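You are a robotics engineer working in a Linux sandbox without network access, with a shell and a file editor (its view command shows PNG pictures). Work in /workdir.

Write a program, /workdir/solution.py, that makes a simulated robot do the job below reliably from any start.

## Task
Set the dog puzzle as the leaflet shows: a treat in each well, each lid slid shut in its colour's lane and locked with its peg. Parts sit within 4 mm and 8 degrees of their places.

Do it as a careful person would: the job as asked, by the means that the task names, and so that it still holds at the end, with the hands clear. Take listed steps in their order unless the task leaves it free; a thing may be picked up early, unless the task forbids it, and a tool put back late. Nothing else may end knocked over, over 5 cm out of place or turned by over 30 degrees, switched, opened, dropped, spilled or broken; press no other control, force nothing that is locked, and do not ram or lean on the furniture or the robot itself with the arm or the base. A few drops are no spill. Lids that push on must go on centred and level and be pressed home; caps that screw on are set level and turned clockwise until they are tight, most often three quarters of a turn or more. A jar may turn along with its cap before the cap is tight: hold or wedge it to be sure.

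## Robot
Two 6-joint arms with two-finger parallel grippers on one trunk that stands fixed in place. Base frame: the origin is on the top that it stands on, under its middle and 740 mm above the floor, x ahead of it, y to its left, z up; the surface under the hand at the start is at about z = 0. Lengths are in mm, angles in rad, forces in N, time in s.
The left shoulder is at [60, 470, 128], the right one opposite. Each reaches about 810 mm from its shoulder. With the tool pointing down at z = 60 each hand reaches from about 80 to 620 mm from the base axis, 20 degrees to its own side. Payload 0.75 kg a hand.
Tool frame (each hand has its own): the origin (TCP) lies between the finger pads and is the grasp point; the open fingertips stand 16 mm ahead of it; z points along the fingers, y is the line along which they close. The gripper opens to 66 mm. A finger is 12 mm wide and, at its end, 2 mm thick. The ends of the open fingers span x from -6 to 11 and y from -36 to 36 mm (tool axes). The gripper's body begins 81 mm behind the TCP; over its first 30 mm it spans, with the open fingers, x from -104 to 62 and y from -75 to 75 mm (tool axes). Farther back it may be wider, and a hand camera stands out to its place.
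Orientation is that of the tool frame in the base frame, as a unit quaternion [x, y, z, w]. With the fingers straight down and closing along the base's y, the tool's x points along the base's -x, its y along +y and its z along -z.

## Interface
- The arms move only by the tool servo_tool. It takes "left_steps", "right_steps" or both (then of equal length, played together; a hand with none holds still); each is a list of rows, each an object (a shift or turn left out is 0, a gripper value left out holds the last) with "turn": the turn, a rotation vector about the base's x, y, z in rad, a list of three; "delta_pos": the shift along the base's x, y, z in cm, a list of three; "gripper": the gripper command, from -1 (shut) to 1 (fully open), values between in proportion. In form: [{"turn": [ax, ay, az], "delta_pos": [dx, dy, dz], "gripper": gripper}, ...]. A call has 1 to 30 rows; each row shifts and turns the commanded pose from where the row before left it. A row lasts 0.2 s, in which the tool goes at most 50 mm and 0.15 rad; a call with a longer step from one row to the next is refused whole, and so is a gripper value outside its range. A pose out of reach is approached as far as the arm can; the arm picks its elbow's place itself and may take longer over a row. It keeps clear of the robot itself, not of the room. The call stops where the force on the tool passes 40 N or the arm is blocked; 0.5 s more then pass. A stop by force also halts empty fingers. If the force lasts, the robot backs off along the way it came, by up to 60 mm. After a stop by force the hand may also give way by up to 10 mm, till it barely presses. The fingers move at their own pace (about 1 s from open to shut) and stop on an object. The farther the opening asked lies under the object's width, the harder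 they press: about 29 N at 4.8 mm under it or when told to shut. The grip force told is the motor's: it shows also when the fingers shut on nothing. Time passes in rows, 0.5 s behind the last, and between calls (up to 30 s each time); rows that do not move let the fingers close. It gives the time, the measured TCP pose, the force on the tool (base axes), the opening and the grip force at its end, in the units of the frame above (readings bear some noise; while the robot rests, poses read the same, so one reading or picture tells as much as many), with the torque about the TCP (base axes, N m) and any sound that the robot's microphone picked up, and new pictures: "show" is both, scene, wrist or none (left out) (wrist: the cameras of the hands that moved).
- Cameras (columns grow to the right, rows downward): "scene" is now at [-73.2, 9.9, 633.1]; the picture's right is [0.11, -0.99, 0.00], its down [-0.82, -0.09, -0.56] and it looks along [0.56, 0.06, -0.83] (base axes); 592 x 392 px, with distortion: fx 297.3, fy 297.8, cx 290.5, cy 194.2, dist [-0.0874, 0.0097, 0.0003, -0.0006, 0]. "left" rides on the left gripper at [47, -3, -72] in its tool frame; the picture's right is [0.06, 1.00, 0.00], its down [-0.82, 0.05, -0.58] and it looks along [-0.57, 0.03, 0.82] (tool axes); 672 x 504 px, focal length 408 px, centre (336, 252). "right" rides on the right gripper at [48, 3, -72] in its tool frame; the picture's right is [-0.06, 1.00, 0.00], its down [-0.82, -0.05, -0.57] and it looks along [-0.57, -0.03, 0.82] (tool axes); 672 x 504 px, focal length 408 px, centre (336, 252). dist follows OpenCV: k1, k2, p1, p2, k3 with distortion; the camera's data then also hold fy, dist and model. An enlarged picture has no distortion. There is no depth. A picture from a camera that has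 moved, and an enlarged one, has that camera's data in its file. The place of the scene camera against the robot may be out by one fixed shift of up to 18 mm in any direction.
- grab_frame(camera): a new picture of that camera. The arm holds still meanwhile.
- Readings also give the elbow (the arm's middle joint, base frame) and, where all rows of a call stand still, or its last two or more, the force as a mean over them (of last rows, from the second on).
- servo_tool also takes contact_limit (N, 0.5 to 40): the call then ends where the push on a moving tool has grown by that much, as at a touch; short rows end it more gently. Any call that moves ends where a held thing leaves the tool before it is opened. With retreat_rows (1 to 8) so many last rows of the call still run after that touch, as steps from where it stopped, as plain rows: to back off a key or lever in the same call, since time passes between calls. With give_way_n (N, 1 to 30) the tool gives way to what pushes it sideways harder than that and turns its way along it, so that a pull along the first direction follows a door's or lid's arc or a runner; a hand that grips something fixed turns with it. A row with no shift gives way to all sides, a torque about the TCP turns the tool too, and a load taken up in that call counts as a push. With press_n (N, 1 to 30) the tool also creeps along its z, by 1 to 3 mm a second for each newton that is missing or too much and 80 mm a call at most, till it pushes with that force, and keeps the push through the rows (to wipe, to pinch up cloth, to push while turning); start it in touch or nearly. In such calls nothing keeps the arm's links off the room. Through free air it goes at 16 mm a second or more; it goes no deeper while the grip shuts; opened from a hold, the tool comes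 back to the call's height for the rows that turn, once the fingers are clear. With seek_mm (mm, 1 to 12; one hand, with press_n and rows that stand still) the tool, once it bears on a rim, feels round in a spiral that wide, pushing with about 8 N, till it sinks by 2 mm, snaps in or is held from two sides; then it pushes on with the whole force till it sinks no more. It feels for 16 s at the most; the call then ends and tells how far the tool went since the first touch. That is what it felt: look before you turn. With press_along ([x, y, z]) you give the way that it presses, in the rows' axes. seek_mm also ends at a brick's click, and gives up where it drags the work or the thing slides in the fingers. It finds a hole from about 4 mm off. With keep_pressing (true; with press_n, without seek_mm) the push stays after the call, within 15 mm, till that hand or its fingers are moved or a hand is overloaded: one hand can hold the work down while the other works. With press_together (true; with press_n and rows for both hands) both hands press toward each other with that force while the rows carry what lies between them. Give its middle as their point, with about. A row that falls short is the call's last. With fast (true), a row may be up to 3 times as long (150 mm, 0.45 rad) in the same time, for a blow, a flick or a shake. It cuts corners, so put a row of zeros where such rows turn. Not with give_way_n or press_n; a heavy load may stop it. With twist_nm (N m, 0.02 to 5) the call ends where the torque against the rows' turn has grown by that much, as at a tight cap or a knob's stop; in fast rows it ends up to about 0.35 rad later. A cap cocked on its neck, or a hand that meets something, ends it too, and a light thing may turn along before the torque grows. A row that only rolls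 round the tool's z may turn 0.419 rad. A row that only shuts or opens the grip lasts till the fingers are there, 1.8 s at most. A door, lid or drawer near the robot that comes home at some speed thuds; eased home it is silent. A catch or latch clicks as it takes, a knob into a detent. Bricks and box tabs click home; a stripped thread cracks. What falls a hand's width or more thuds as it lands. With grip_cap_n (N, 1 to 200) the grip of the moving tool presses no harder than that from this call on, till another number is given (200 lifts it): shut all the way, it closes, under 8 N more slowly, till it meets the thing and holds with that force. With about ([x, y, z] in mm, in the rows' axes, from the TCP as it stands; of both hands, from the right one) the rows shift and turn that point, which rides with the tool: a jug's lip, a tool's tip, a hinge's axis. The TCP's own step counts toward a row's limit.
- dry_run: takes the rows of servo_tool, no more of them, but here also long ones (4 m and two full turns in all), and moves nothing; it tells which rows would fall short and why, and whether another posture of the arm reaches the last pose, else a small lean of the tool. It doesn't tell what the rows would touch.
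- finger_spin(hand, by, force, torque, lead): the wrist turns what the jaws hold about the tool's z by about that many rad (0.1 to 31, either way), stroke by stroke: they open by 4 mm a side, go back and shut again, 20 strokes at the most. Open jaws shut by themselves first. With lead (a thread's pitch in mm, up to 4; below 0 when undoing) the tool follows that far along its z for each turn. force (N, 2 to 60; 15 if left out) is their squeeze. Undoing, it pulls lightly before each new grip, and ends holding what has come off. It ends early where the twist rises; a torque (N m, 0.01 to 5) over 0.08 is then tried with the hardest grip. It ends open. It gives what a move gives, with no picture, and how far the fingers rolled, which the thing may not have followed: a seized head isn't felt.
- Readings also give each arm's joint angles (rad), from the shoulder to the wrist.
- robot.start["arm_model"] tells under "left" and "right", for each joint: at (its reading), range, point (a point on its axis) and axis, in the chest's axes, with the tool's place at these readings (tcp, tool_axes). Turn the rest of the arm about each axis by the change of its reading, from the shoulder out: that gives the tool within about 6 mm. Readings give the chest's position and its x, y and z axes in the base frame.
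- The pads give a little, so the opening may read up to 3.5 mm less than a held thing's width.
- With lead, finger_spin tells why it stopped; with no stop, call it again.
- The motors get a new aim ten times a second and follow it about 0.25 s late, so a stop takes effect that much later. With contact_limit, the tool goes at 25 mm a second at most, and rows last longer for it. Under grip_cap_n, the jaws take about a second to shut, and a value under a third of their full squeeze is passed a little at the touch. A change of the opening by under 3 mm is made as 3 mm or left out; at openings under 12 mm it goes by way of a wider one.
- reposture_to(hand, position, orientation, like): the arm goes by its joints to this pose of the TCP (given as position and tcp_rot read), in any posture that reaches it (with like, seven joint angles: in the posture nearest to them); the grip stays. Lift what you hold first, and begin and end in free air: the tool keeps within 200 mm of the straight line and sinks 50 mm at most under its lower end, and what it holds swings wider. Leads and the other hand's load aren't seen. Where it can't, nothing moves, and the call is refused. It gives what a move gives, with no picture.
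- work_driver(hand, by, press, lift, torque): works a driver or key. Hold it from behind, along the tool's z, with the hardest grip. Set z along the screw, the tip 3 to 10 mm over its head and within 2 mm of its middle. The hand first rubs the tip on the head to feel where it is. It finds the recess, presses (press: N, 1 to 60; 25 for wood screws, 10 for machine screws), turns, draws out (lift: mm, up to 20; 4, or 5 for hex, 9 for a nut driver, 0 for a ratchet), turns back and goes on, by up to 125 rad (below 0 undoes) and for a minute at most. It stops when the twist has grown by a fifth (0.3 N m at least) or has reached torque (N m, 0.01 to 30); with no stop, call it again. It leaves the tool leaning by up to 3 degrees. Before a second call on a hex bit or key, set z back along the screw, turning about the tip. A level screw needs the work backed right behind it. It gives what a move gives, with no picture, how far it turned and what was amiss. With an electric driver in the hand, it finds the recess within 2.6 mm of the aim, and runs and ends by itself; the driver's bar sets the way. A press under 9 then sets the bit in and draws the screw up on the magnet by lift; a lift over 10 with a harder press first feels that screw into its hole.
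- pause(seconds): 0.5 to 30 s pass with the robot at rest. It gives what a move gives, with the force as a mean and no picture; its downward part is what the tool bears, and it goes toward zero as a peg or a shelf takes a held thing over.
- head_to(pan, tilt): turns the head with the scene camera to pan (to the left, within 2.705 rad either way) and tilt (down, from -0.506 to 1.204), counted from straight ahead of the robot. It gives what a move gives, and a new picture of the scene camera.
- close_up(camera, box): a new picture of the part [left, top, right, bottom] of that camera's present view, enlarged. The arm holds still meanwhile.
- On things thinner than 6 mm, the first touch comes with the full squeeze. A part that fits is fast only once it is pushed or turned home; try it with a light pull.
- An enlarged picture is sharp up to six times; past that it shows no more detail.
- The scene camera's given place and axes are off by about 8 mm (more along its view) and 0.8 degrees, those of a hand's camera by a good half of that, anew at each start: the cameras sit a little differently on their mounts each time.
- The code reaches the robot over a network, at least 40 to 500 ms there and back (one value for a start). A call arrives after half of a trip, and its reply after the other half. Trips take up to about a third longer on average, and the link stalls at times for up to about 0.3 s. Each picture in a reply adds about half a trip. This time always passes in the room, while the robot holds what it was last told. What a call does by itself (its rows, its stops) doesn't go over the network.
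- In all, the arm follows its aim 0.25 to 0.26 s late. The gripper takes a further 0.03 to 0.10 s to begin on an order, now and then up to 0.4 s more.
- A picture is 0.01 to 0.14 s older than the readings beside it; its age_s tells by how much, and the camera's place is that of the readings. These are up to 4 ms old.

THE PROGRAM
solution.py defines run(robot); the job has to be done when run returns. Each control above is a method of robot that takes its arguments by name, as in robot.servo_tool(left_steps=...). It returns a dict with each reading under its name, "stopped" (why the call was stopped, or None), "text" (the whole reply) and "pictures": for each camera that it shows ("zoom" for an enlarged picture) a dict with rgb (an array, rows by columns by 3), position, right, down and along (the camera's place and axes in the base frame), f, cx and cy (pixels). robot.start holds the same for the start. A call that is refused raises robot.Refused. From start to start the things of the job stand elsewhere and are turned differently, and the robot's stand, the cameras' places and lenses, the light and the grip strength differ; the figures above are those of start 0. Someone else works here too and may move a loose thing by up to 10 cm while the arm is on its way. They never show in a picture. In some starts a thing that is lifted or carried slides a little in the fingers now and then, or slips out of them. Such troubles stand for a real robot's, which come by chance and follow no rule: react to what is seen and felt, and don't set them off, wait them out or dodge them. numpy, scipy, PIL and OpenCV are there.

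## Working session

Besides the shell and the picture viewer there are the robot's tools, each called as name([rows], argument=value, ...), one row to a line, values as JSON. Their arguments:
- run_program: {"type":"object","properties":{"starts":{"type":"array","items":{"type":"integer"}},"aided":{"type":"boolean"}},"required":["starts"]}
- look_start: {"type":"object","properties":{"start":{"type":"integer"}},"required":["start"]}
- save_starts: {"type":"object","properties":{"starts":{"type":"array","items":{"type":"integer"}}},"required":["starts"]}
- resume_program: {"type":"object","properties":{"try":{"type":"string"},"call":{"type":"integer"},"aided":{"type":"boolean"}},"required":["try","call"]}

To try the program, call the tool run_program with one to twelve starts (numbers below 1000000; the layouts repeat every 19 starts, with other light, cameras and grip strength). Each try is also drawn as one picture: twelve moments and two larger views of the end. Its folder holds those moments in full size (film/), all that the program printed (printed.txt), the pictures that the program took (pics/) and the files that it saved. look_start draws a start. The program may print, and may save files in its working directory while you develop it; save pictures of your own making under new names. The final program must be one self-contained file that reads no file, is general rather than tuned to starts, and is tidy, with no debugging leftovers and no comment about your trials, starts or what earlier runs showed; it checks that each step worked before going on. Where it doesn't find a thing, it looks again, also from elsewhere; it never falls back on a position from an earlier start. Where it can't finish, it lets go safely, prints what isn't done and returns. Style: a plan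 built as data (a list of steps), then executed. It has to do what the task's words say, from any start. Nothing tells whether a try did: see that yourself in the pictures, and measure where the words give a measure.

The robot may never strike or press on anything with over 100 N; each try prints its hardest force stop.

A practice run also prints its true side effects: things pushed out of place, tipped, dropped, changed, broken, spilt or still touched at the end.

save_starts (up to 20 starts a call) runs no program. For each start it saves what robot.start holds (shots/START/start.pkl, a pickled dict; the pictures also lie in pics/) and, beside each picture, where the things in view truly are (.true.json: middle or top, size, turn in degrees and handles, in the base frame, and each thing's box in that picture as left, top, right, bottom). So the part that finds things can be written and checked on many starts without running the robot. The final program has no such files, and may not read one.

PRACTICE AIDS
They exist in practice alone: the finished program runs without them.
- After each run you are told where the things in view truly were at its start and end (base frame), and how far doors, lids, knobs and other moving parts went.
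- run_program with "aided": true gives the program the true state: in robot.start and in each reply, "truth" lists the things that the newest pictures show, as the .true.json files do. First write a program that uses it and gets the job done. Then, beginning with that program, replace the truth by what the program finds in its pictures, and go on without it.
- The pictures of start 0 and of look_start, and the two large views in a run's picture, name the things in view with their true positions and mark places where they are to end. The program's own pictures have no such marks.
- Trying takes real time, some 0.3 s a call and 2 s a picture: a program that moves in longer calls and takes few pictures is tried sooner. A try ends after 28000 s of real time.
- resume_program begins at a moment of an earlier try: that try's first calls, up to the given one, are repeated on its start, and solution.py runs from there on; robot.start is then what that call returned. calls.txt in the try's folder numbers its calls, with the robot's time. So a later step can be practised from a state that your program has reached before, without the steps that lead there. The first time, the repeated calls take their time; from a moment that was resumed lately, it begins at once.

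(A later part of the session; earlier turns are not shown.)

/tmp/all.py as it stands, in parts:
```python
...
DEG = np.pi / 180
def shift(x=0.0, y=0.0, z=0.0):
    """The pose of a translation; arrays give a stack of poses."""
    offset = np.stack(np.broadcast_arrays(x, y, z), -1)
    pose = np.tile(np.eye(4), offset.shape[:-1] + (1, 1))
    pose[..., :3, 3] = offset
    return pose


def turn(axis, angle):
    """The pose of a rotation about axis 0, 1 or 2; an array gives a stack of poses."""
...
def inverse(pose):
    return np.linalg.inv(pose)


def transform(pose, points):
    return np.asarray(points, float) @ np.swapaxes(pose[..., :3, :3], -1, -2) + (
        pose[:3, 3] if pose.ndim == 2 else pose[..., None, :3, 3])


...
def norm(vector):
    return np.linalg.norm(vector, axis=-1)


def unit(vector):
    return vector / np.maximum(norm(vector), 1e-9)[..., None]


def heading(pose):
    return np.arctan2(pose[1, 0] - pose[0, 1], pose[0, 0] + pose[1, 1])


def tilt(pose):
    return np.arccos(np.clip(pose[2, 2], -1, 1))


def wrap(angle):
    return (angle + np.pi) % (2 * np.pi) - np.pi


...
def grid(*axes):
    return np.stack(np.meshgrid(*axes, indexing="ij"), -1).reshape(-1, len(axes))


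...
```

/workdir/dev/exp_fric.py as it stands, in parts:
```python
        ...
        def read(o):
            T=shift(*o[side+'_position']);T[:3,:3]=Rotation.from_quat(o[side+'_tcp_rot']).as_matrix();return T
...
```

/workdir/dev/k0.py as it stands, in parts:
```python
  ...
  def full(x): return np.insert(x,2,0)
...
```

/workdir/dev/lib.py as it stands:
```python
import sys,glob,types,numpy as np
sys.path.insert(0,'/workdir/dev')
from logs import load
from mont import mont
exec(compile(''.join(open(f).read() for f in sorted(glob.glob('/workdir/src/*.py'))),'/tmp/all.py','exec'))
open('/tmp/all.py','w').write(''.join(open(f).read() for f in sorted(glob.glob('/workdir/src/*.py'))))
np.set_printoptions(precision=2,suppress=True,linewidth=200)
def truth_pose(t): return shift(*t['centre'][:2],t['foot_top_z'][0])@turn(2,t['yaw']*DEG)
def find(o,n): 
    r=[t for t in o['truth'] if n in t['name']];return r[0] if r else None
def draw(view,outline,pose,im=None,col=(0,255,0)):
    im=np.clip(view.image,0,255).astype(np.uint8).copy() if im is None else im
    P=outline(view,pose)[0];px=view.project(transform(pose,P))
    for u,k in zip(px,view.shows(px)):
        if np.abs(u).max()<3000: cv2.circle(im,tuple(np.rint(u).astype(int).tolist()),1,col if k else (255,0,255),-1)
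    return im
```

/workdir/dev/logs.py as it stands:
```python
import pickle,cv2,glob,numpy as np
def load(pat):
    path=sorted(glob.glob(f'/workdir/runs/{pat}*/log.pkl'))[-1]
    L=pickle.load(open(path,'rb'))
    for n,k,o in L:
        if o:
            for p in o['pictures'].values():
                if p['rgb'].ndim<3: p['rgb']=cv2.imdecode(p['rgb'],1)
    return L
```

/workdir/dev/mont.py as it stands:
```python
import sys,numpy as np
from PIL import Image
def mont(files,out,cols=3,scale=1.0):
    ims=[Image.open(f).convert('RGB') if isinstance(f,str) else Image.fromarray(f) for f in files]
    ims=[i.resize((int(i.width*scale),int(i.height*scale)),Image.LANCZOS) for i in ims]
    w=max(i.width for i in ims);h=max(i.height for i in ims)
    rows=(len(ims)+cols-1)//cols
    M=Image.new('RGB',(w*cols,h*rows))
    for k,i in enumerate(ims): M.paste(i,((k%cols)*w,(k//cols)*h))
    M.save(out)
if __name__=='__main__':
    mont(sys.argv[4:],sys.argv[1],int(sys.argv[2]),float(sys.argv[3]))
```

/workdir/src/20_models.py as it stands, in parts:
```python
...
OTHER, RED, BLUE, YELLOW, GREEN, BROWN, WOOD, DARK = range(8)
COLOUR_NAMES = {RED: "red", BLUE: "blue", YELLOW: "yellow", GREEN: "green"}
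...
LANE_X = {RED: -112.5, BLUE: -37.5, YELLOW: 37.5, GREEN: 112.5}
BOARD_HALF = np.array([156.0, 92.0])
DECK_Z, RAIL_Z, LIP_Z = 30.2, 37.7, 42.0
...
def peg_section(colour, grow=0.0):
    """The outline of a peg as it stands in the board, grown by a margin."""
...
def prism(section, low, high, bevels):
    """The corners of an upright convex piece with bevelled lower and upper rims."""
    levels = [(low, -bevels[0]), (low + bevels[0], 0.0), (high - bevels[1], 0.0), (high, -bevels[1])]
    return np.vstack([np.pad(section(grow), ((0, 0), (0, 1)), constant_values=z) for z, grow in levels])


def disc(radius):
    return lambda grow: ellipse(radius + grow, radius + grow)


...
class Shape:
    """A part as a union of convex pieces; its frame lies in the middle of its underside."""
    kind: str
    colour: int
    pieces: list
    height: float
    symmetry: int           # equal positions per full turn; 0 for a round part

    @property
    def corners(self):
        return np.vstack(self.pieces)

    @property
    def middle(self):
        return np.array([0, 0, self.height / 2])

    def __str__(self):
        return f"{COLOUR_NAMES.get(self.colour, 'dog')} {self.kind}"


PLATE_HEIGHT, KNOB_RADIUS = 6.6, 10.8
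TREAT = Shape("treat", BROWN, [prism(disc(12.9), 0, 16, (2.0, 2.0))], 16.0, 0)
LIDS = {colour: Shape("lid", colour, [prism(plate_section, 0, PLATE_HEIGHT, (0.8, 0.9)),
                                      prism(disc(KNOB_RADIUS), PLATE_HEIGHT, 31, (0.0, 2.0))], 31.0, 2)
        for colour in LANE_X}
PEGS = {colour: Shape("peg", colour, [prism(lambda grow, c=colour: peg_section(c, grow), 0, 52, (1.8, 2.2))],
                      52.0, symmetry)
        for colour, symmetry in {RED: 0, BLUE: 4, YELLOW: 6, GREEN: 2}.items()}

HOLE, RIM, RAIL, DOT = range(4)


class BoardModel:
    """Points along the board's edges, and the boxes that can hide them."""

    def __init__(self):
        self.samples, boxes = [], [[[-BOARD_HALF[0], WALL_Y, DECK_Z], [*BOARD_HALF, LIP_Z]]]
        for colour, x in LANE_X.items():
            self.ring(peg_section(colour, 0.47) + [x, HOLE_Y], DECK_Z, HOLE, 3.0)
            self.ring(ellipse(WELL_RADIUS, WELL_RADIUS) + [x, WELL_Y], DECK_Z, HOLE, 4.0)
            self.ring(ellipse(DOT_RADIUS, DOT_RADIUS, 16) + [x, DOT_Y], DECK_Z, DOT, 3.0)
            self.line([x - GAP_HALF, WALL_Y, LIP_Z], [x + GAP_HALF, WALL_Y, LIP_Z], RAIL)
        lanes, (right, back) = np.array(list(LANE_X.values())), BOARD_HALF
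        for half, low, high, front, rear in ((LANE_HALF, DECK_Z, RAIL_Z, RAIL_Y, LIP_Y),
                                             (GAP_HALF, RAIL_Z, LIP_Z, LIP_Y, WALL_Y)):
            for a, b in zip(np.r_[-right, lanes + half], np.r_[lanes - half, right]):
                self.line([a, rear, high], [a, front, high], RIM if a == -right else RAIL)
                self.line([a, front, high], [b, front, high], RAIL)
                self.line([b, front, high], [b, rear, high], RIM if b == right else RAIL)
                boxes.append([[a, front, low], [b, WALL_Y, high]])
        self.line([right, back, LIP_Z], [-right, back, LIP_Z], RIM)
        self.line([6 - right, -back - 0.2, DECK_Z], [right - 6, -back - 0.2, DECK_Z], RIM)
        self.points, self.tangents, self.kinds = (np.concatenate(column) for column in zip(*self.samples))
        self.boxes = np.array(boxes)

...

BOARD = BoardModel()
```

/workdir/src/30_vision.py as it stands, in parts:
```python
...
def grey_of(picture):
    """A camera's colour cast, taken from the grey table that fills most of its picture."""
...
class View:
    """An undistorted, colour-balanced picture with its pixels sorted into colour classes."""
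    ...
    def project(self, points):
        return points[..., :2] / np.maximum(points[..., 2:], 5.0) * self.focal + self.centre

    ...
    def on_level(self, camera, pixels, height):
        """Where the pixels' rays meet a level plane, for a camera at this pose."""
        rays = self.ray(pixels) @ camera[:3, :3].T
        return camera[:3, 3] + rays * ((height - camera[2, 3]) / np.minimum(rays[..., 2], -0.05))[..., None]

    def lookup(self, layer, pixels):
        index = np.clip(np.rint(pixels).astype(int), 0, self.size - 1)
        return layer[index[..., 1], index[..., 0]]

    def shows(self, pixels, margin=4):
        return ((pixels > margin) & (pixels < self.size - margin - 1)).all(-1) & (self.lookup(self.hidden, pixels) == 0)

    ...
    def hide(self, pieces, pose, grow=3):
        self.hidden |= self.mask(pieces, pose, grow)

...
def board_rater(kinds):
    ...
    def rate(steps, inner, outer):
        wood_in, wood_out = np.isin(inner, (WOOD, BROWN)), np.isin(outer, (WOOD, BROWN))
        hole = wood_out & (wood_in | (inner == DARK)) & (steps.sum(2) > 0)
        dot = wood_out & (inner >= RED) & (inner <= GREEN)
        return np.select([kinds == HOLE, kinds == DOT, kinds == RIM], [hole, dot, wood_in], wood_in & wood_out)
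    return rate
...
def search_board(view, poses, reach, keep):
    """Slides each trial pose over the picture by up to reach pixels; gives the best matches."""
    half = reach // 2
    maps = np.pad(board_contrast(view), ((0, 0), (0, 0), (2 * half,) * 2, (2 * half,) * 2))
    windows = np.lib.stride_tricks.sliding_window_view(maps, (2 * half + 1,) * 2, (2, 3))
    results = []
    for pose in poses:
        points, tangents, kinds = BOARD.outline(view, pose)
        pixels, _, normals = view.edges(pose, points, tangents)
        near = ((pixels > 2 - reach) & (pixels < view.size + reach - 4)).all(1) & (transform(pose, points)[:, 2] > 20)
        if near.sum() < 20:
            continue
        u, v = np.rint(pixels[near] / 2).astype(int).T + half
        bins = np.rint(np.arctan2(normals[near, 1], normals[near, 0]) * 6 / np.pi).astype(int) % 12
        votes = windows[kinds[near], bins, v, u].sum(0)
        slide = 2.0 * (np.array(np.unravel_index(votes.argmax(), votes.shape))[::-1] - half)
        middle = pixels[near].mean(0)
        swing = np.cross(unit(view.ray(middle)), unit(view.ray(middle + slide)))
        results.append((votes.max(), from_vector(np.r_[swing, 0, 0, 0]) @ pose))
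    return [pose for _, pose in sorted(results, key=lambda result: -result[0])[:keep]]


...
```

```bash
cd /workdir/dev; cat > t.py <<'E'
from lib import *
np.set_printoptions(precision=0,suppress=True,linewidth=200)
L=load('008_start6');R=[(k,L[i-1]) for i,(n,k,o) in enumerate(L) if n=='q']
for i,(r,c) in enumerate(R[:62]):
    if i and r['tag']!='fix': print(r['tag'].ljust(6),len(c[1]['left_steps']),'dc',((r['cmd']-R[i-1][0]['cmd'])*1e3)[[1,2,4]],'dq',((r['q']-R[i-1][0]['q'])*1e3)[[1,2,4]],'off',((r['cmd']-r['q'])*1e3)[[1,2,4]],'z %.1f'%r['err'][2],'dt %.1f'%(r['t']-R[i-1][0]['t']),c[2]['left_contact_force'])
E
python t.py
```

```text
go     15 dc [ 472. -659.  197.] dq [ 475. -685.  214.] off [-39.  68. -70.] z -0.9 dt 3.8 [-6.8, 14.5, -5.6]
down   5 dc [ -41.  187. -185.] dq [ -29.  199. -190.] off [-51.  56. -65.] z -9.8 dt 1.8 [7.6, -14.0, 1.1]
down   2 dc [-18.  34. -36.] dq [-21.  39. -41.] off [-48.  51. -59.] z 0.6 dt 1.3 [7.2, -14.6, 1.3]
in0    6 dc [  2.  30. -32.] dq [  1.  17. -26.] off [-30.  57. -65.] z 5.0 dt 2.0 [1.6, -1.9, 2.4]
in-4   5 dc [  3.  25. -27.] dq [  1.  29. -29.] off [-27.  53. -63.] z -0.1 dt 1.8 [3.7, -4.1, 3.0]
in-12  4 dc [  4.  20. -23.] dq [ -3.  27. -29.] off [-21.  46. -58.] z 1.1 dt 1.7 [2.2, -2.9, 2.5]
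hold   1 dc [0. 0. 0.] dq [ 0.  1. -1.] off [-21.  45. -57.] z 0.9 dt 1.0 [1.3, -2.4, 2.0]
go     10 dc [-437.  386.   87.] dq [-419.  386.   77.] off [-39.  45. -47.] z -2.6 dt 2.8 [4.6, -9.9, 1.2]
go     15 dc [ 472. -659.  197.] dq [ 471. -680.  220.] off [-38.  66. -70.] z -0.8 dt 3.9 [-6.9, 13.3, -4.4]
down   5 dc [ -40.  186. -186.] dq [ -20.  183. -186.] off [-58.  69. -71.] z -9.6 dt 1.8 [7.4, -14.8, 1.1]
down   1 dc [-25.  47. -40.] dq [-33.  60. -49.] off [-50.  56. -61.] z 0.7 dt 1.0 [7.8, -12.2, 1.8]
in0    3 dc [  1.  14. -15.] dq [ -2.  15. -15.] off [-47.  55. -61.] z 1.1 dt 1.4 [5.2, -8.3, 0.9]
in-4   3 dc [  2.  14. -16.] dq [ -1.  16. -14.] off [-44.  53. -62.] z 0.9 dt 1.4 [7.1, -12.5, 1.4]
in-12  5 dc [  4.  24. -27.] dq [  0.  23. -25.] off [-41.  53. -64.] z 1.9 dt 1.8 [6.2, -10.3, 1.5]
hold   1 dc [0. 0. 0.] dq [-0.  1. -1.] off [-40.  53. -63.] z 1.7 dt 1.1 [5.0, -9.3, 1.7]
go     8 dc [-664.  673. -100.] dq [-699.  717. -152.] off [ -6.   9. -10.] z 0.2 dt 9.2 [5.5, -4.8, 1.9]
go     9 dc [ 360. -386.   35.] dq [ 344. -359.   21.] off [ 11. -19.   4.] z -1.3 dt 2.7 [-5.6, 8.3, -3.0]
down   5 dc [  28.   74. -105.] dq [  26.   57. -102.] off [13. -2.  0.] z 6.8 dt 1.8 [0.5, 0.6, 3.5]
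down   5 dc [ 12.  42. -38.] dq [  9.  47. -42.] off [16. -6.  4.] z -0.2 dt 1.8 [0.9, -1.0, 3.3]
in0    1 dc [-0. -1.  1.] dq [ 1. -1.  0.] off [ 12. -14.  -3.] z -0.3 dt 1.0 [-4.6, 5.5, -0.1]
in-4   2 dc [  3.   8. -11.] dq [ 3. -1. -4.] off [ 12.  -5. -10.] z 2.5 dt 1.2 [-4.0, 4.3, 0.8]
in-12  6 dc [ 10.  22. -32.] dq [  5.  24. -43.] off [16. -7.  2.] z 1.7 dt 2.1 [0.3, -0.7, 2.8]
hold   1 dc [0. 0. 0.] dq [ 0.  3. -3.] off [ 16. -10.   5.] z 0.8 dt 1.0 [-0.2, -1.2, 3.9]
go     10 dc [-418.  248.  159.] dq [-393.  225.  172.] off [-9. 14. -8.] z 0.9 dt 2.8 [5.5, -6.6, 1.4]
go     9 dc [ 360. -386.   35.] dq [ 339. -358.   24.] off [ 12. -15.   3.] z 0.3 dt 2.7 [-6.2, 6.9, -2.6]
down   5 dc [  29.   77. -106.] dq [  26.   66. -102.] off [16. -4. -1.] z 5.6 dt 1.7 [1.0, 0.5, 3.6]
down   5 dc [ 13.  36. -38.] dq [ 16.  35. -39.] off [13. -2.  0.] z -0.9 dt 1.9 [0.8, 0.2, 3.1]
in0    1 dc [ 2.  4. -5.] dq [ 0.  1. -2.] off [12. -1. -2.] z 1.3 dt 1.0 [0.0, -1.1, 3.2]
in-4   3 dc [  5.  11. -16.] dq [  7.   8. -15.] off [ 9.  3. -3.] z -0.0 dt 1.4 [0.7, -0.1, 3.3]
in-12  5 dc [  7.  17. -24.] dq [  4.  22. -29.] off [13. -2.  1.] z 0.1 dt 1.8 [0.3, -1.3, 3.9]
hold   1 dc [0. 0. 0.] dq [ 1.  1. -0.] off [12. -4.  2.] z -0.6 dt 1.0 [1.0, -0.7, 3.7]
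go     13 dc [-391.  218.  411.] dq [-376.  207.  410.] off [-3.  7.  2.] z 0.8 dt 3.4 [6.3, -5.2, 2.0]
go     9 dc [ 356. -389.    2.] dq [ 343. -372.    3.] off [ 11. -10.   1.] z 1.2 dt 2.6 [-5.0, 7.1, -3.4]
down   5 dc [  28.   82. -107.] dq [  26.   73. -112.] off [13. -1.  5.] z 3.1 dt 1.8 [0.2, -0.3, 3.7]
down   4 dc [ 10.  34. -28.] dq [  8.  39. -30.] off [16. -6.  8.] z 0.1 dt 1.6 [-0.4, -0.2, 2.7]
in0    1 dc [ 1.  3. -4.] dq [ 1. -0. -3.] off [11. -7. -3.] z 0.9 dt 1.0 [-2.6, 2.2, 0.7]
in-4   3 dc [  4.  11. -14.] dq [  3.   1. -14.] off [12.  3. -3.] z 3.1 dt 1.4 [1.0, -1.6, 2.8]
in-12  6 dc [ 10.  23. -33.] dq [ 10.  22. -32.] off [13.  4. -4.] z 0.5 dt 2.0 [0.0, -1.3, 3.1]
hold   1 dc [0. 0. 0.] dq [-0.  1. -1.] off [13.  3. -3.] z 0.3 dt 1.0 [1.0, -0.7, 3.4]
go     10 dc [-416.  246.  192.] dq [-394.  235.  191.] off [-9. 15. -2.] z 1.0 dt 2.8 [4.8, -5.9, 1.0]
go     9 dc [ 356. -389.    2.] dq [ 338. -368.   -1.] off [ 9. -6.  1.] z 1.5 dt 2.6 [-5.8, 7.3, -3.6]
down   5 dc [  26.   86. -107.] dq [ 28.  70. -98.] off [ 7. 10. -7.] z 3.9 dt 1.8 [0.1, -0.8, 2.8]
```

```bash
cd /workdir
python - <<'E'
import re
p='/workdir/src/20_models.py';s=open(p).read()
s=s.replace('''    height: float
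    symmetry: int           # equal positions per full turn; 0 for a round part
''','''    height: float
    symmetry: int           # equal positions per full turn
    tumbles: list           # the turns that lay it on another side
''')
a=s.index('    def __str__');b=s.index('HOLE, RIM, RAIL, DOT')
s=s[:a]+'''    def __str__(self):
        return f"{COLOUR_NAMES.get(self.colour, 'dog')} {self.kind}"

    def rests(self, tumbled):
        """Poses in which it can rest on a level top, with its middle over the origin."""
        turns = [turn(2, yaw) for yaw in np.arange(0, 360 / self.symmetry, 15) * DEG]
        if tumbled:
            turns += [turn(2, yaw) @ side for side in self.tumbles
                      for yaw in np.arange(0, 360 if self.kind == "lid" else 180, 15) * DEG]
        poses = [pose @ shift(*-self.middle) for pose in turns]
        return [shift(z=-transform(pose, self.corners)[:, 2].min()) @ pose for pose in poses]


YAWS = 24                   # headings tried per full turn; a round part has that many equal positions
PLATE_HEIGHT, KNOB_RADIUS = 6.6, 10.8
ON_SIDE = [turn(1, 90 * DEG)]
TREAT = Shape("treat", BROWN, [prism(disc(12.9), 0, 16, (2.0, 2.0))], 16.0, YAWS, ON_SIDE)
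LIDS = {colour: Shape("lid", colour, [prism(plate_section, 0, PLATE_HEIGHT, (0.8, 0.9)),
                                      prism(disc(KNOB_RADIUS), PLATE_HEIGHT, 31, (0.0, 2.0))], 31.0, 2,
                      [turn(1, 121 * DEG), turn(0, 129 * DEG), turn(1, 180 * DEG)])
        for colour in LANE_X}
PEGS = {colour: Shape("peg", colour, [prism(lambda grow, c=colour: peg_section(c, grow), 0, 52, (1.8, 2.2))],
                      52.0, symmetry, [turn(0, 90 * DEG)] if colour == GREEN else ON_SIDE)
        for colour, symmetry in {RED: YAWS, BLUE: 4, YELLOW: 6, GREEN: 2}.items()}

# The leaflet's frame lies under its middle: x runs along it, y to its back.
LEAFLET = np.array([[x, y, z] for x in (-210, 210) for y, z in ((-92, 0), (55, 265), (96, 0))], float)

'''+s[b:]
s=s.replace("DECK_Z, DOT, 3.0)","DECK_Z, DOT + colour - RED, 3.0)")
s=s.replace('''BOARD = BoardModel()
''','''BOARD = BoardModel()
BOARD_CORNERS = grid(*zip([*-BOARD_HALF, 0], [*BOARD_HALF, LIP_Z]))
''')
open(p,'w').write(s)
p='/workdir/src/30_vision.py';s=open(p).read()
s=s.replace("dot = wood_out & (inner >= RED) & (inner <= GREEN)","dot = wood_out & (inner == kinds - DOT + RED)")
s=s.replace("[kinds == HOLE, kinds == DOT, kinds == RIM]","[kinds == HOLE, kinds >= DOT, kinds == RIM]")
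s=s.replace("windows[kinds[near], bins, v, u]","windows[np.minimum(kinds[near], DOT), bins, v, u]")
open(p,'w').write(s)
E
cat > src/35_finding.py <<'E'
# ---------------------------------------------------------------- finding things

def spot_board(view, camera):
    """The board's rough pose, up to half a turn, from the patch of wood that has its size."""
    cell, origin = 4.0, np.array([-200.0, -700.0])
    cells = grid(np.arange(260), np.arange(350))
    pixels = view.project(transform(inverse(camera), np.c_[cells * cell + origin, np.full(len(cells), DECK_Z)]))
    labels, shown = view.lookup(view.labels, pixels), view.shows(pixels)
    wood = np.where(np.isin(labels, (WOOD, BROWN)), 1, np.where(labels == OTHER, -1, 0)) * shown
    wood, best = wood.reshape(260, 350).astype(np.float32), (0.3, None)
    offsets = grid(*[np.arange(-55, 56) * cell] * 2)
    for yaw in np.arange(0, 180, 5) * DEG:
        outside = (np.abs(offsets @ turn(2, yaw)[:2, :2]) - BOARD_HALF).max(1).reshape(111, 111)
        template = (outside < 0) / (outside < 0).sum() - ((outside > 12) & (outside < 36)) * (wood.size > 0) / 3000
        scores = cv2.filter2D(wood, -1, template.astype(np.float32), borderType=cv2.BORDER_CONSTANT)
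        if scores.max() > best[0]:
            middle = np.array(np.unravel_index(scores.argmax(), scores.shape)) * cell + origin
            best = scores.max(), shift(*middle) @ turn(2, yaw)
    return best[1]


def spot_leaflet(view, camera):
    """The leaflet's pose, from the outline of its bright face; None if nothing looks like it."""
    light = cv2.GaussianBlur(np.log(view.image.min(2) + 30), (0, 0), 1.2)
    foot, top = LEAFLET[0], LEAFLET[1]
    outline = [(foot * [u, 1, 1], unit(top - foot)) for u in np.linspace(-0.95, 0.95, 14)]
    outline += [((foot + v * (top - foot)) * [u, 1, 1], u * X) for u in (-1, 1) for v in np.linspace(0.04, 0.6, 7)]
    points, inward = np.array(outline).transpose(1, 0, 2)

    def score(places, depth):
        poses = inverse(camera) @ shift(places[:, 0], places[:, 1]) @ turn(2, places[:, 2])
        inner, outer = (view.project(transform(poses, points + side * depth * inward)) for side in (1, -1))
        steps = np.clip(view.lookup(light, inner) - view.lookup(light, outer), -0.2, 0.3)
        return (steps * view.shows(inner) * view.shows(outer) * (view.lookup(view.labels, outer) != DARK)).mean(1)

    places = grid(np.arange(400, 860, 12), np.arange(-450, 451, 15), np.arange(-120, -59, 4) * DEG)
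    best = places[score(places, 12).argmax()]
    places = best + grid(np.arange(-14, 15, 2), np.arange(-15, 16, 3), np.arange(-4, 5) * DEG)
    scores = score(places, 6)
    best = places[scores.argmax()]
    return shift(*best[:2]) @ turn(2, best[2]) if scores.max() > 0.08 else None


def match_silhouette(view, camera, shape, box, poses):
    """Slides the silhouette of each pose over a box of the picture; gives (score, pose) for each."""
    sight = inverse(camera)
    outlines = [view.polygons(shape.pieces, sight @ pose) for pose in poses]
    size = max(np.ptp(np.vstack(polygons), axis=0).max() for polygons in outlines)
    scale, side = 40 / size, 52
    corner = box[:2] - 0.8 * side / scale
    own = view.labels == shape.colour
    evidence = np.dstack([own, view.labels == OTHER]) & (view.hidden == 0)[..., None]
    evidence = cv2.blur(evidence.astype(np.float32), (max(1, round(1 / scale)),) * 2)
    evidence = cv2.warpAffine(evidence, np.c_[np.eye(2), -corner] * scale, (box[2:] * scale + 1.6 * side).astype(int))
    matches = []
    for pose, polygons in zip(poses, outlines):
        middle = (np.vstack(polygons).min(0) + np.vstack(polygons).max(0)) / 2
        inside = np.zeros((side, side), np.uint8)
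        for polygon in polygons:
            cv2.fillConvexPoly(inside, np.rint(((polygon - middle) * scale + side / 2) * 8).astype(np.int32), 1, shift=3)
        rim = cv2.dilate(inside, np.ones((9, 9), np.uint8)) - cv2.dilate(inside, np.ones((3, 3), np.uint8))
        template = np.dstack([inside - 1.5 * rim, -0.7 * inside]).astype(np.float32) / inside.sum()
        _, score, _, place = cv2.minMaxLoc(cv2.matchTemplate(evidence, template, cv2.TM_CCORR))
        centre = transform(pose, shape.middle)
        pixel = view.project(transform(sight, centre)) + (np.array(place) + side / 2) / scale + corner - middle
        matches.append((score, shift(*view.on_level(camera, pixel, centre[2]) - centre) @ pose))
    return matches


def spot_parts(view, camera, shape, floor, tumbled, near=None, within=np.inf):
    """The best resting pose on each patch of the part's colour, as (score, pose), best first.

    floor(point) tells the height of what a part would rest on there.
    """
    patches = cv2.morphologyEx(((view.labels == shape.colour) & (view.hidden == 0)).astype(np.uint8),
                               cv2.MORPH_CLOSE, np.ones((3, 3), np.uint8))
    _, _, stats, centroids = cv2.connectedComponentsWithStats(patches)
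    found = []
    for (*box, area), centroid in zip(stats[1:], centroids[1:]):
        point = view.on_level(camera, centroid, shape.height / 2)
        point = view.on_level(camera, centroid, shape.height / 2 + floor(point))
        depth = transform(inverse(camera), point)[2]
        if (not 100 < area * (depth / view.focal) ** 2 < 12000 or depth < 50 or norm(point[:2]) > 950
                or (near is not None and norm(point[:2] - near[:2]) > within)):
            continue
        rests = shape.rests(tumbled)
        for _ in range(2):
            matches = match_silhouette(view, camera, shape, np.array(box), shift(*point[:2], floor(point)) @ rests)
            score, pose = max(matches, key=lambda match: match[0] - 0.06 * (tilt(match[1]) > 0.1))
            point = transform(pose, shape.middle)
        found.append((score, pose))
    return sorted(found, key=lambda match: -match[0])


E
cat > dev/t_scene.py <<'E'
from lib import *
import pickle,json,time
names={'red sl':LIDS[RED],'blue sl':LIDS[BLUE],'yellow sl':LIDS[YELLOW],'green sl':LIDS[GREEN],'round':PEGS[RED],'square':PEGS[BLUE],'six':PEGS[YELLOW],'oval':PEGS[GREEN],'dog treat':TREAT}
for i in range(19):
    st=pickle.load(open(f'../shots/{i}/start.pkl','rb'));tr={'truth':json.load(open(glob.glob(f'../shots/{i}/pics/*scene.true.json')[0]))}
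    if isinstance(tr['truth'],dict): tr['truth']=list(tr['truth'].values())[-1]
    p=st['pictures']['scene'];v=View(p,grey_of(p));C=v.read;t0=time.time()
    B=spot_board(v,C);Bt=truth_pose(find(tr,'board'));t1=time.time()
    s=f"{i} board {(B-Bt)[:2,3].round()} {wrap(2*(heading(B)-heading(Bt)))/2/DEG:.0f}"
    Lf=spot_leaflet(v,C);t=find(tr,'leaflet');t2=time.time()
    if t and Lf is not None: s+=f" leaf {(Lf-truth_pose(t))[:2,3].round()} {(heading(Lf)-heading(truth_pose(t)))/DEG:.0f}"
    else: s+=f' leaf {Lf is not None} {t is not None}'
    if Lf is not None: v.hide([LEAFLET],inverse(C)@Lf,1)
    for n,sh in names.items():
        T=[truth_pose(t) for t in tr['truth'] if n in t['name']]
        if sh is TREAT: v.hide([BOARD_CORNERS],inverse(C)@B,3)
        F=spot_parts(v,C,sh,lambda p:0,True)
        s+=' | '+n[:3]
        for sc,P in F[:(5 if sh is TREAT else 2)]:
            d=min([norm((P-t)[:2,3]) for t in T],default=999)
            if d<45: s+=f" {sc:.2f}"+('L' if tilt(P)>.1 else '')
            elif sc>.2: s+=f" ({sc:.2f})"
        if sh.kind=='lid' and F and F[0][0]>.3: v.hide(sh.pieces,inverse(C)@F[0][1],1)
    print(s,'%.1f %.1f %.1f'%(t1-t0,t2-t1,time.time()-t2))
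E
cd dev; python t_scene.py
```

```text
Traceback (most recent call last):
  File "/workdir/dev/t_scene.py", line 17, in <module>
    F=spot_parts(v,C,sh,lambda p:0,True)
  File "/tmp/all.py", line 646, in spot_parts
    matches = match_silhouette(view, camera, shape, np.array(box), shift(*point[:2], floor(point)) @ rests)
  File "/tmp/all.py", line 621, in match_silhouette
    _, score, _, place = cv2.minMaxLoc(cv2.matchTemplate(evidence, template, cv2.TM_CCORR))
                                       ~~~~~~~~~~~~~~~~~^^^^^^^^^^^^^^^^^^^^^^^^^^^^^^^^^^
cv2.error: OpenCV(4.12.0) /io/opencv/modules/imgproc/src/templmatch.cpp:1168: error: (-215:Assertion failed) (depth == CV_8U || depth == CV_32F) && type == _templ.type() && _img.dims() <= 2 in function 'matchTemplate'
```

```bash
cd /workdir; sed -i 's/template = np.dstack(\[inside - 1.5 \* rim, -0.7 \* inside\]).astype(np.float32) \/ inside.sum()/template = (np.dstack([inside - 1.5 * rim, -0.7 * inside]) \/ inside.sum()).astype(np.float32)/; s/ \* (wood.size > 0) \/ 3000/ \/ 3000/' src/35_finding.py; cd dev; python t_scene.py
```

```text
0 board [ 2. -9.] 0 leaf [  6. -18.] -0 | red 0.92 | blu 0.87 (0.41) | yel 0.92 (0.38) | gre 0.81 (0.49) | rou 0.83 | squ 0.88 | six 0.88 | ova (0.91) 0.84 | dog 0.81L 0.79L 0.79L 0.78L 0.2 0.3 3.6
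1 board [-9.  1.] 4 leaf [-1.  0.] 1 | red 0.91 (0.37) | blu 0.86 0.85 | yel 0.92 (0.37) | gre 0.83 (0.57) | rou 0.82 | squ 0.85 | six 0.81 | ova 0.80 (0.78) | dog 0.86 0.84 0.84 0.79 0.2 0.3 4.8
2 board [ 9. 10.] 0 leaf [ 3. 14.] -1 | red 0.86 (0.37) | blu 0.87 (0.38) | yel 0.86 (0.47) | gre 0.81 | rou 0.84 | squ 0.83 | six 0.87 | ova 0.62 | dog 0.85L 0.84 0.82L 0.78L 0.3 0.3 3.6
3 board [-16.  16.] 2 leaf [-18.  19.] -2 | red 0.82 (0.36) | blu 0.83 (0.43) | yel 0.83 (0.42) | gre 0.78 (0.45) | rou 0.82 | squ 0.83 | six 0.82 | ova (0.80) (0.79) | dog 0.88 0.87 0.85 0.84 0.3 0.3 4.8
4 board [2. 6.] 0 leaf [ 2. -2.] 1 | red 0.90 (0.29) | blu 0.84 (0.38) | yel 0.88 | gre 0.77 (0.25) | rou 0.94 | squ 0.88 | six 0.90 | ova 0.70 | dog 0.88 0.86L 0.82 0.81 0.2 0.3 2.8
5 board [ 8. 10.] 5 leaf [ 4. 11.] -2 | red 0.88 (0.33) | blu 0.88 (0.44) | yel 0.94 (0.22) | gre 0.80 (0.29) | rou 0.88 | squ 0.88 | six 0.85 (0.22) | ova 0.83 | dog 0.91 0.87 0.86 0.85 0.2 0.3 2.9
6 board [-14.  -6.] -5 leaf [-20. -12.] 0 | red 0.90 (0.37) | blu 0.86 (0.29) | yel 0.89 (0.44) | gre 0.76 | rou 0.90 | squ 0.89 | six 0.87 (0.24) | ova 0.69 | dog 0.83L 0.81L 0.78L 0.76L 0.3 0.3 2.8
7 board [2. 0.] -1 leaf [1. 3.] 2 | red 0.87 (0.62) | blu 0.87 0.55L | yel 0.78 (0.37) | gre 0.79 (0.22) | rou 0.66 | squ 0.84 | six 0.90 | ova 0.71 (0.54) | dog 0.90 0.88 0.88 0.86 0.2 0.3 3.4
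8 board [-11.   4.] 0 leaf [-19.   5.] 0 | red 0.88 (0.37) | blu 0.84 (0.29) | yel 0.88 (0.26) | gre 0.81 (0.52) | rou 0.85 | squ 0.82 | six 0.86 | ova (0.88) 0.79 | dog 0.60L 0.53L 0.53L 0.50L 0.2 0.3 3.7
9 board [ 19. -12.] 4 leaf [16. -7.] 0 | red 0.88 (0.29) | blu (0.40) 0.39L | yel 0.91 (0.44) | gre 0.82 (0.20) | rou 0.82 | squ (0.38) | six 0.77 | ova (0.77) 0.71 | dog 0.67L 0.63L 0.62L 0.58L 0.2 0.3 3.8
10 board [-26.  -6.] 4 leaf [-35.  -5.] 2 | red 0.83 (0.40) | blu 0.77 (0.39) | yel 0.82 (0.61) | gre 0.78 (0.52) | rou 0.87 | squ 0.77 | six 0.83 | ova (0.77) (0.77) | dog 0.85L 0.83L 0.79 0.76 0.2 0.3 5.4
11 board [-28.   1.] 3 leaf True False | red 0.91 (0.33) | blu 0.92 (0.39) | yel 0.90 (0.36) | gre 0.52 (0.48) | rou 0.83 | squ 0.92 | six 0.86 | ova (0.78) (0.67) | dog 0.73L 0.69L 0.67L 0.64L 0.3 0.3 3.8
12 board [-4. 19.] 4 leaf [-2. 30.] 1 | red 0.91 (0.33) | blu 0.84 (0.37) | yel 0.81 (0.51) | gre 0.83 (0.42) | rou 0.88 | squ 0.84 | six 0.88 (0.24) | ova (0.79) (0.78) | dog 0.90 0.88 0.88 0.87 0.2 0.3 4.7
13 board [-12.  -9.] 2 leaf [-15.  -8.] 3 | red 0.85 (0.31) | blu 0.80 | yel 0.80 (0.44) | gre 0.80 (0.50) | rou 0.88 | squ 0.83 | six 0.58 | ova 0.82 (0.76) | dog 0.84L 0.78 0.76 0.76 0.2 0.3 3.9
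14 board [-15.  -4.] -1 leaf [-8.  4.] -1 | red 0.66 (0.41) | blu 0.92 (0.36) | yel 0.88 (0.32) | gre 0.79 (0.41) | rou 0.93 | squ 0.84 | six 0.54 | ova 0.85 | dog 0.78L 0.77L 0.75L 0.75L 0.3 0.3 3.2
15 board [-17.  -1.] 1 leaf [-11.  -3.] 1 | red 0.88 (0.36) | blu 0.88 (0.35) | yel 0.91 (0.39) | gre 0.84 (0.49) | rou 0.88 | squ 0.89 | six 0.87 | ova 0.86 (0.79) | dog 0.69L 0.67L 0.65L 0.64L 0.2 0.3 5.1
16 board [-7. -8.] 2 leaf [ -8. -11.] -1 | red 0.88 (0.38) | blu 0.87 (0.32) | yel 0.81 (0.27) | gre 0.82 (0.53) | rou 0.87 | squ 0.83 | six 0.82 | ova (0.92) 0.68 | dog 0.84L 0.82L 0.78L 0.76L 0.2 0.3 4.1
17 board [-9. 11.] 1 leaf [-8. 12.] -3 | red 0.94 (0.34) | blu 0.93 (0.36) | yel 0.92 (0.41) | gre 0.87 (0.53) | rou 0.88 | squ 0.92 | six 0.91 | ova 0.92 (0.82) | dog 0.80L 0.79L 0.78L 0.77L 0.2 0.3 4.5
18 board [-4.  5.] -2 leaf [-10. 128.] 0 | red 0.88 (0.39) | blu 0.87 | yel 0.87 (0.47) | gre 0.81 (0.56) | rou 0.89 | squ 0.85 | six 0.85 | ova (0.82) 0.69 | dog 0.86 0.85L 0.82 0.82L (0.53) 0.2 0.3 4.9
```

```bash
cd /workdir/dev; cat >> lib.py <<'E'
PAL=np.array([[150,150,150],[255,0,0],[0,0,255],[255,255,0],[0,200,0],[140,60,0],[230,190,130],[0,0,0]],np.uint8)
NAMES={'red sl':LIDS[RED],'blue sl':LIDS[BLUE],'yellow sl':LIDS[YELLOW],'green sl':LIDS[GREEN],'round':PEGS[RED],'square':PEGS[BLUE],'six':PEGS[YELLOW],'oval':PEGS[GREEN],'dog treat':TREAT}
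E
cat > t.py <<'E'
from lib import *
import pickle
ims=[]
for i in (9,8,11):
    p=pickle.load(open(f'../shots/{i}/start.pkl','rb'))['pictures']['scene'];g=grey_of(p);print(g);v=View(p,g)
    ims+=[np.clip(v.image,0,255).astype(np.uint8),PAL[v.labels]]
mont(ims,'m.png',2,1.1)
E
python t.py
```

```text
[1.01 1.02 0.97]
[0.98 1.   1.02]
[0.98 1.02 1.01]
```

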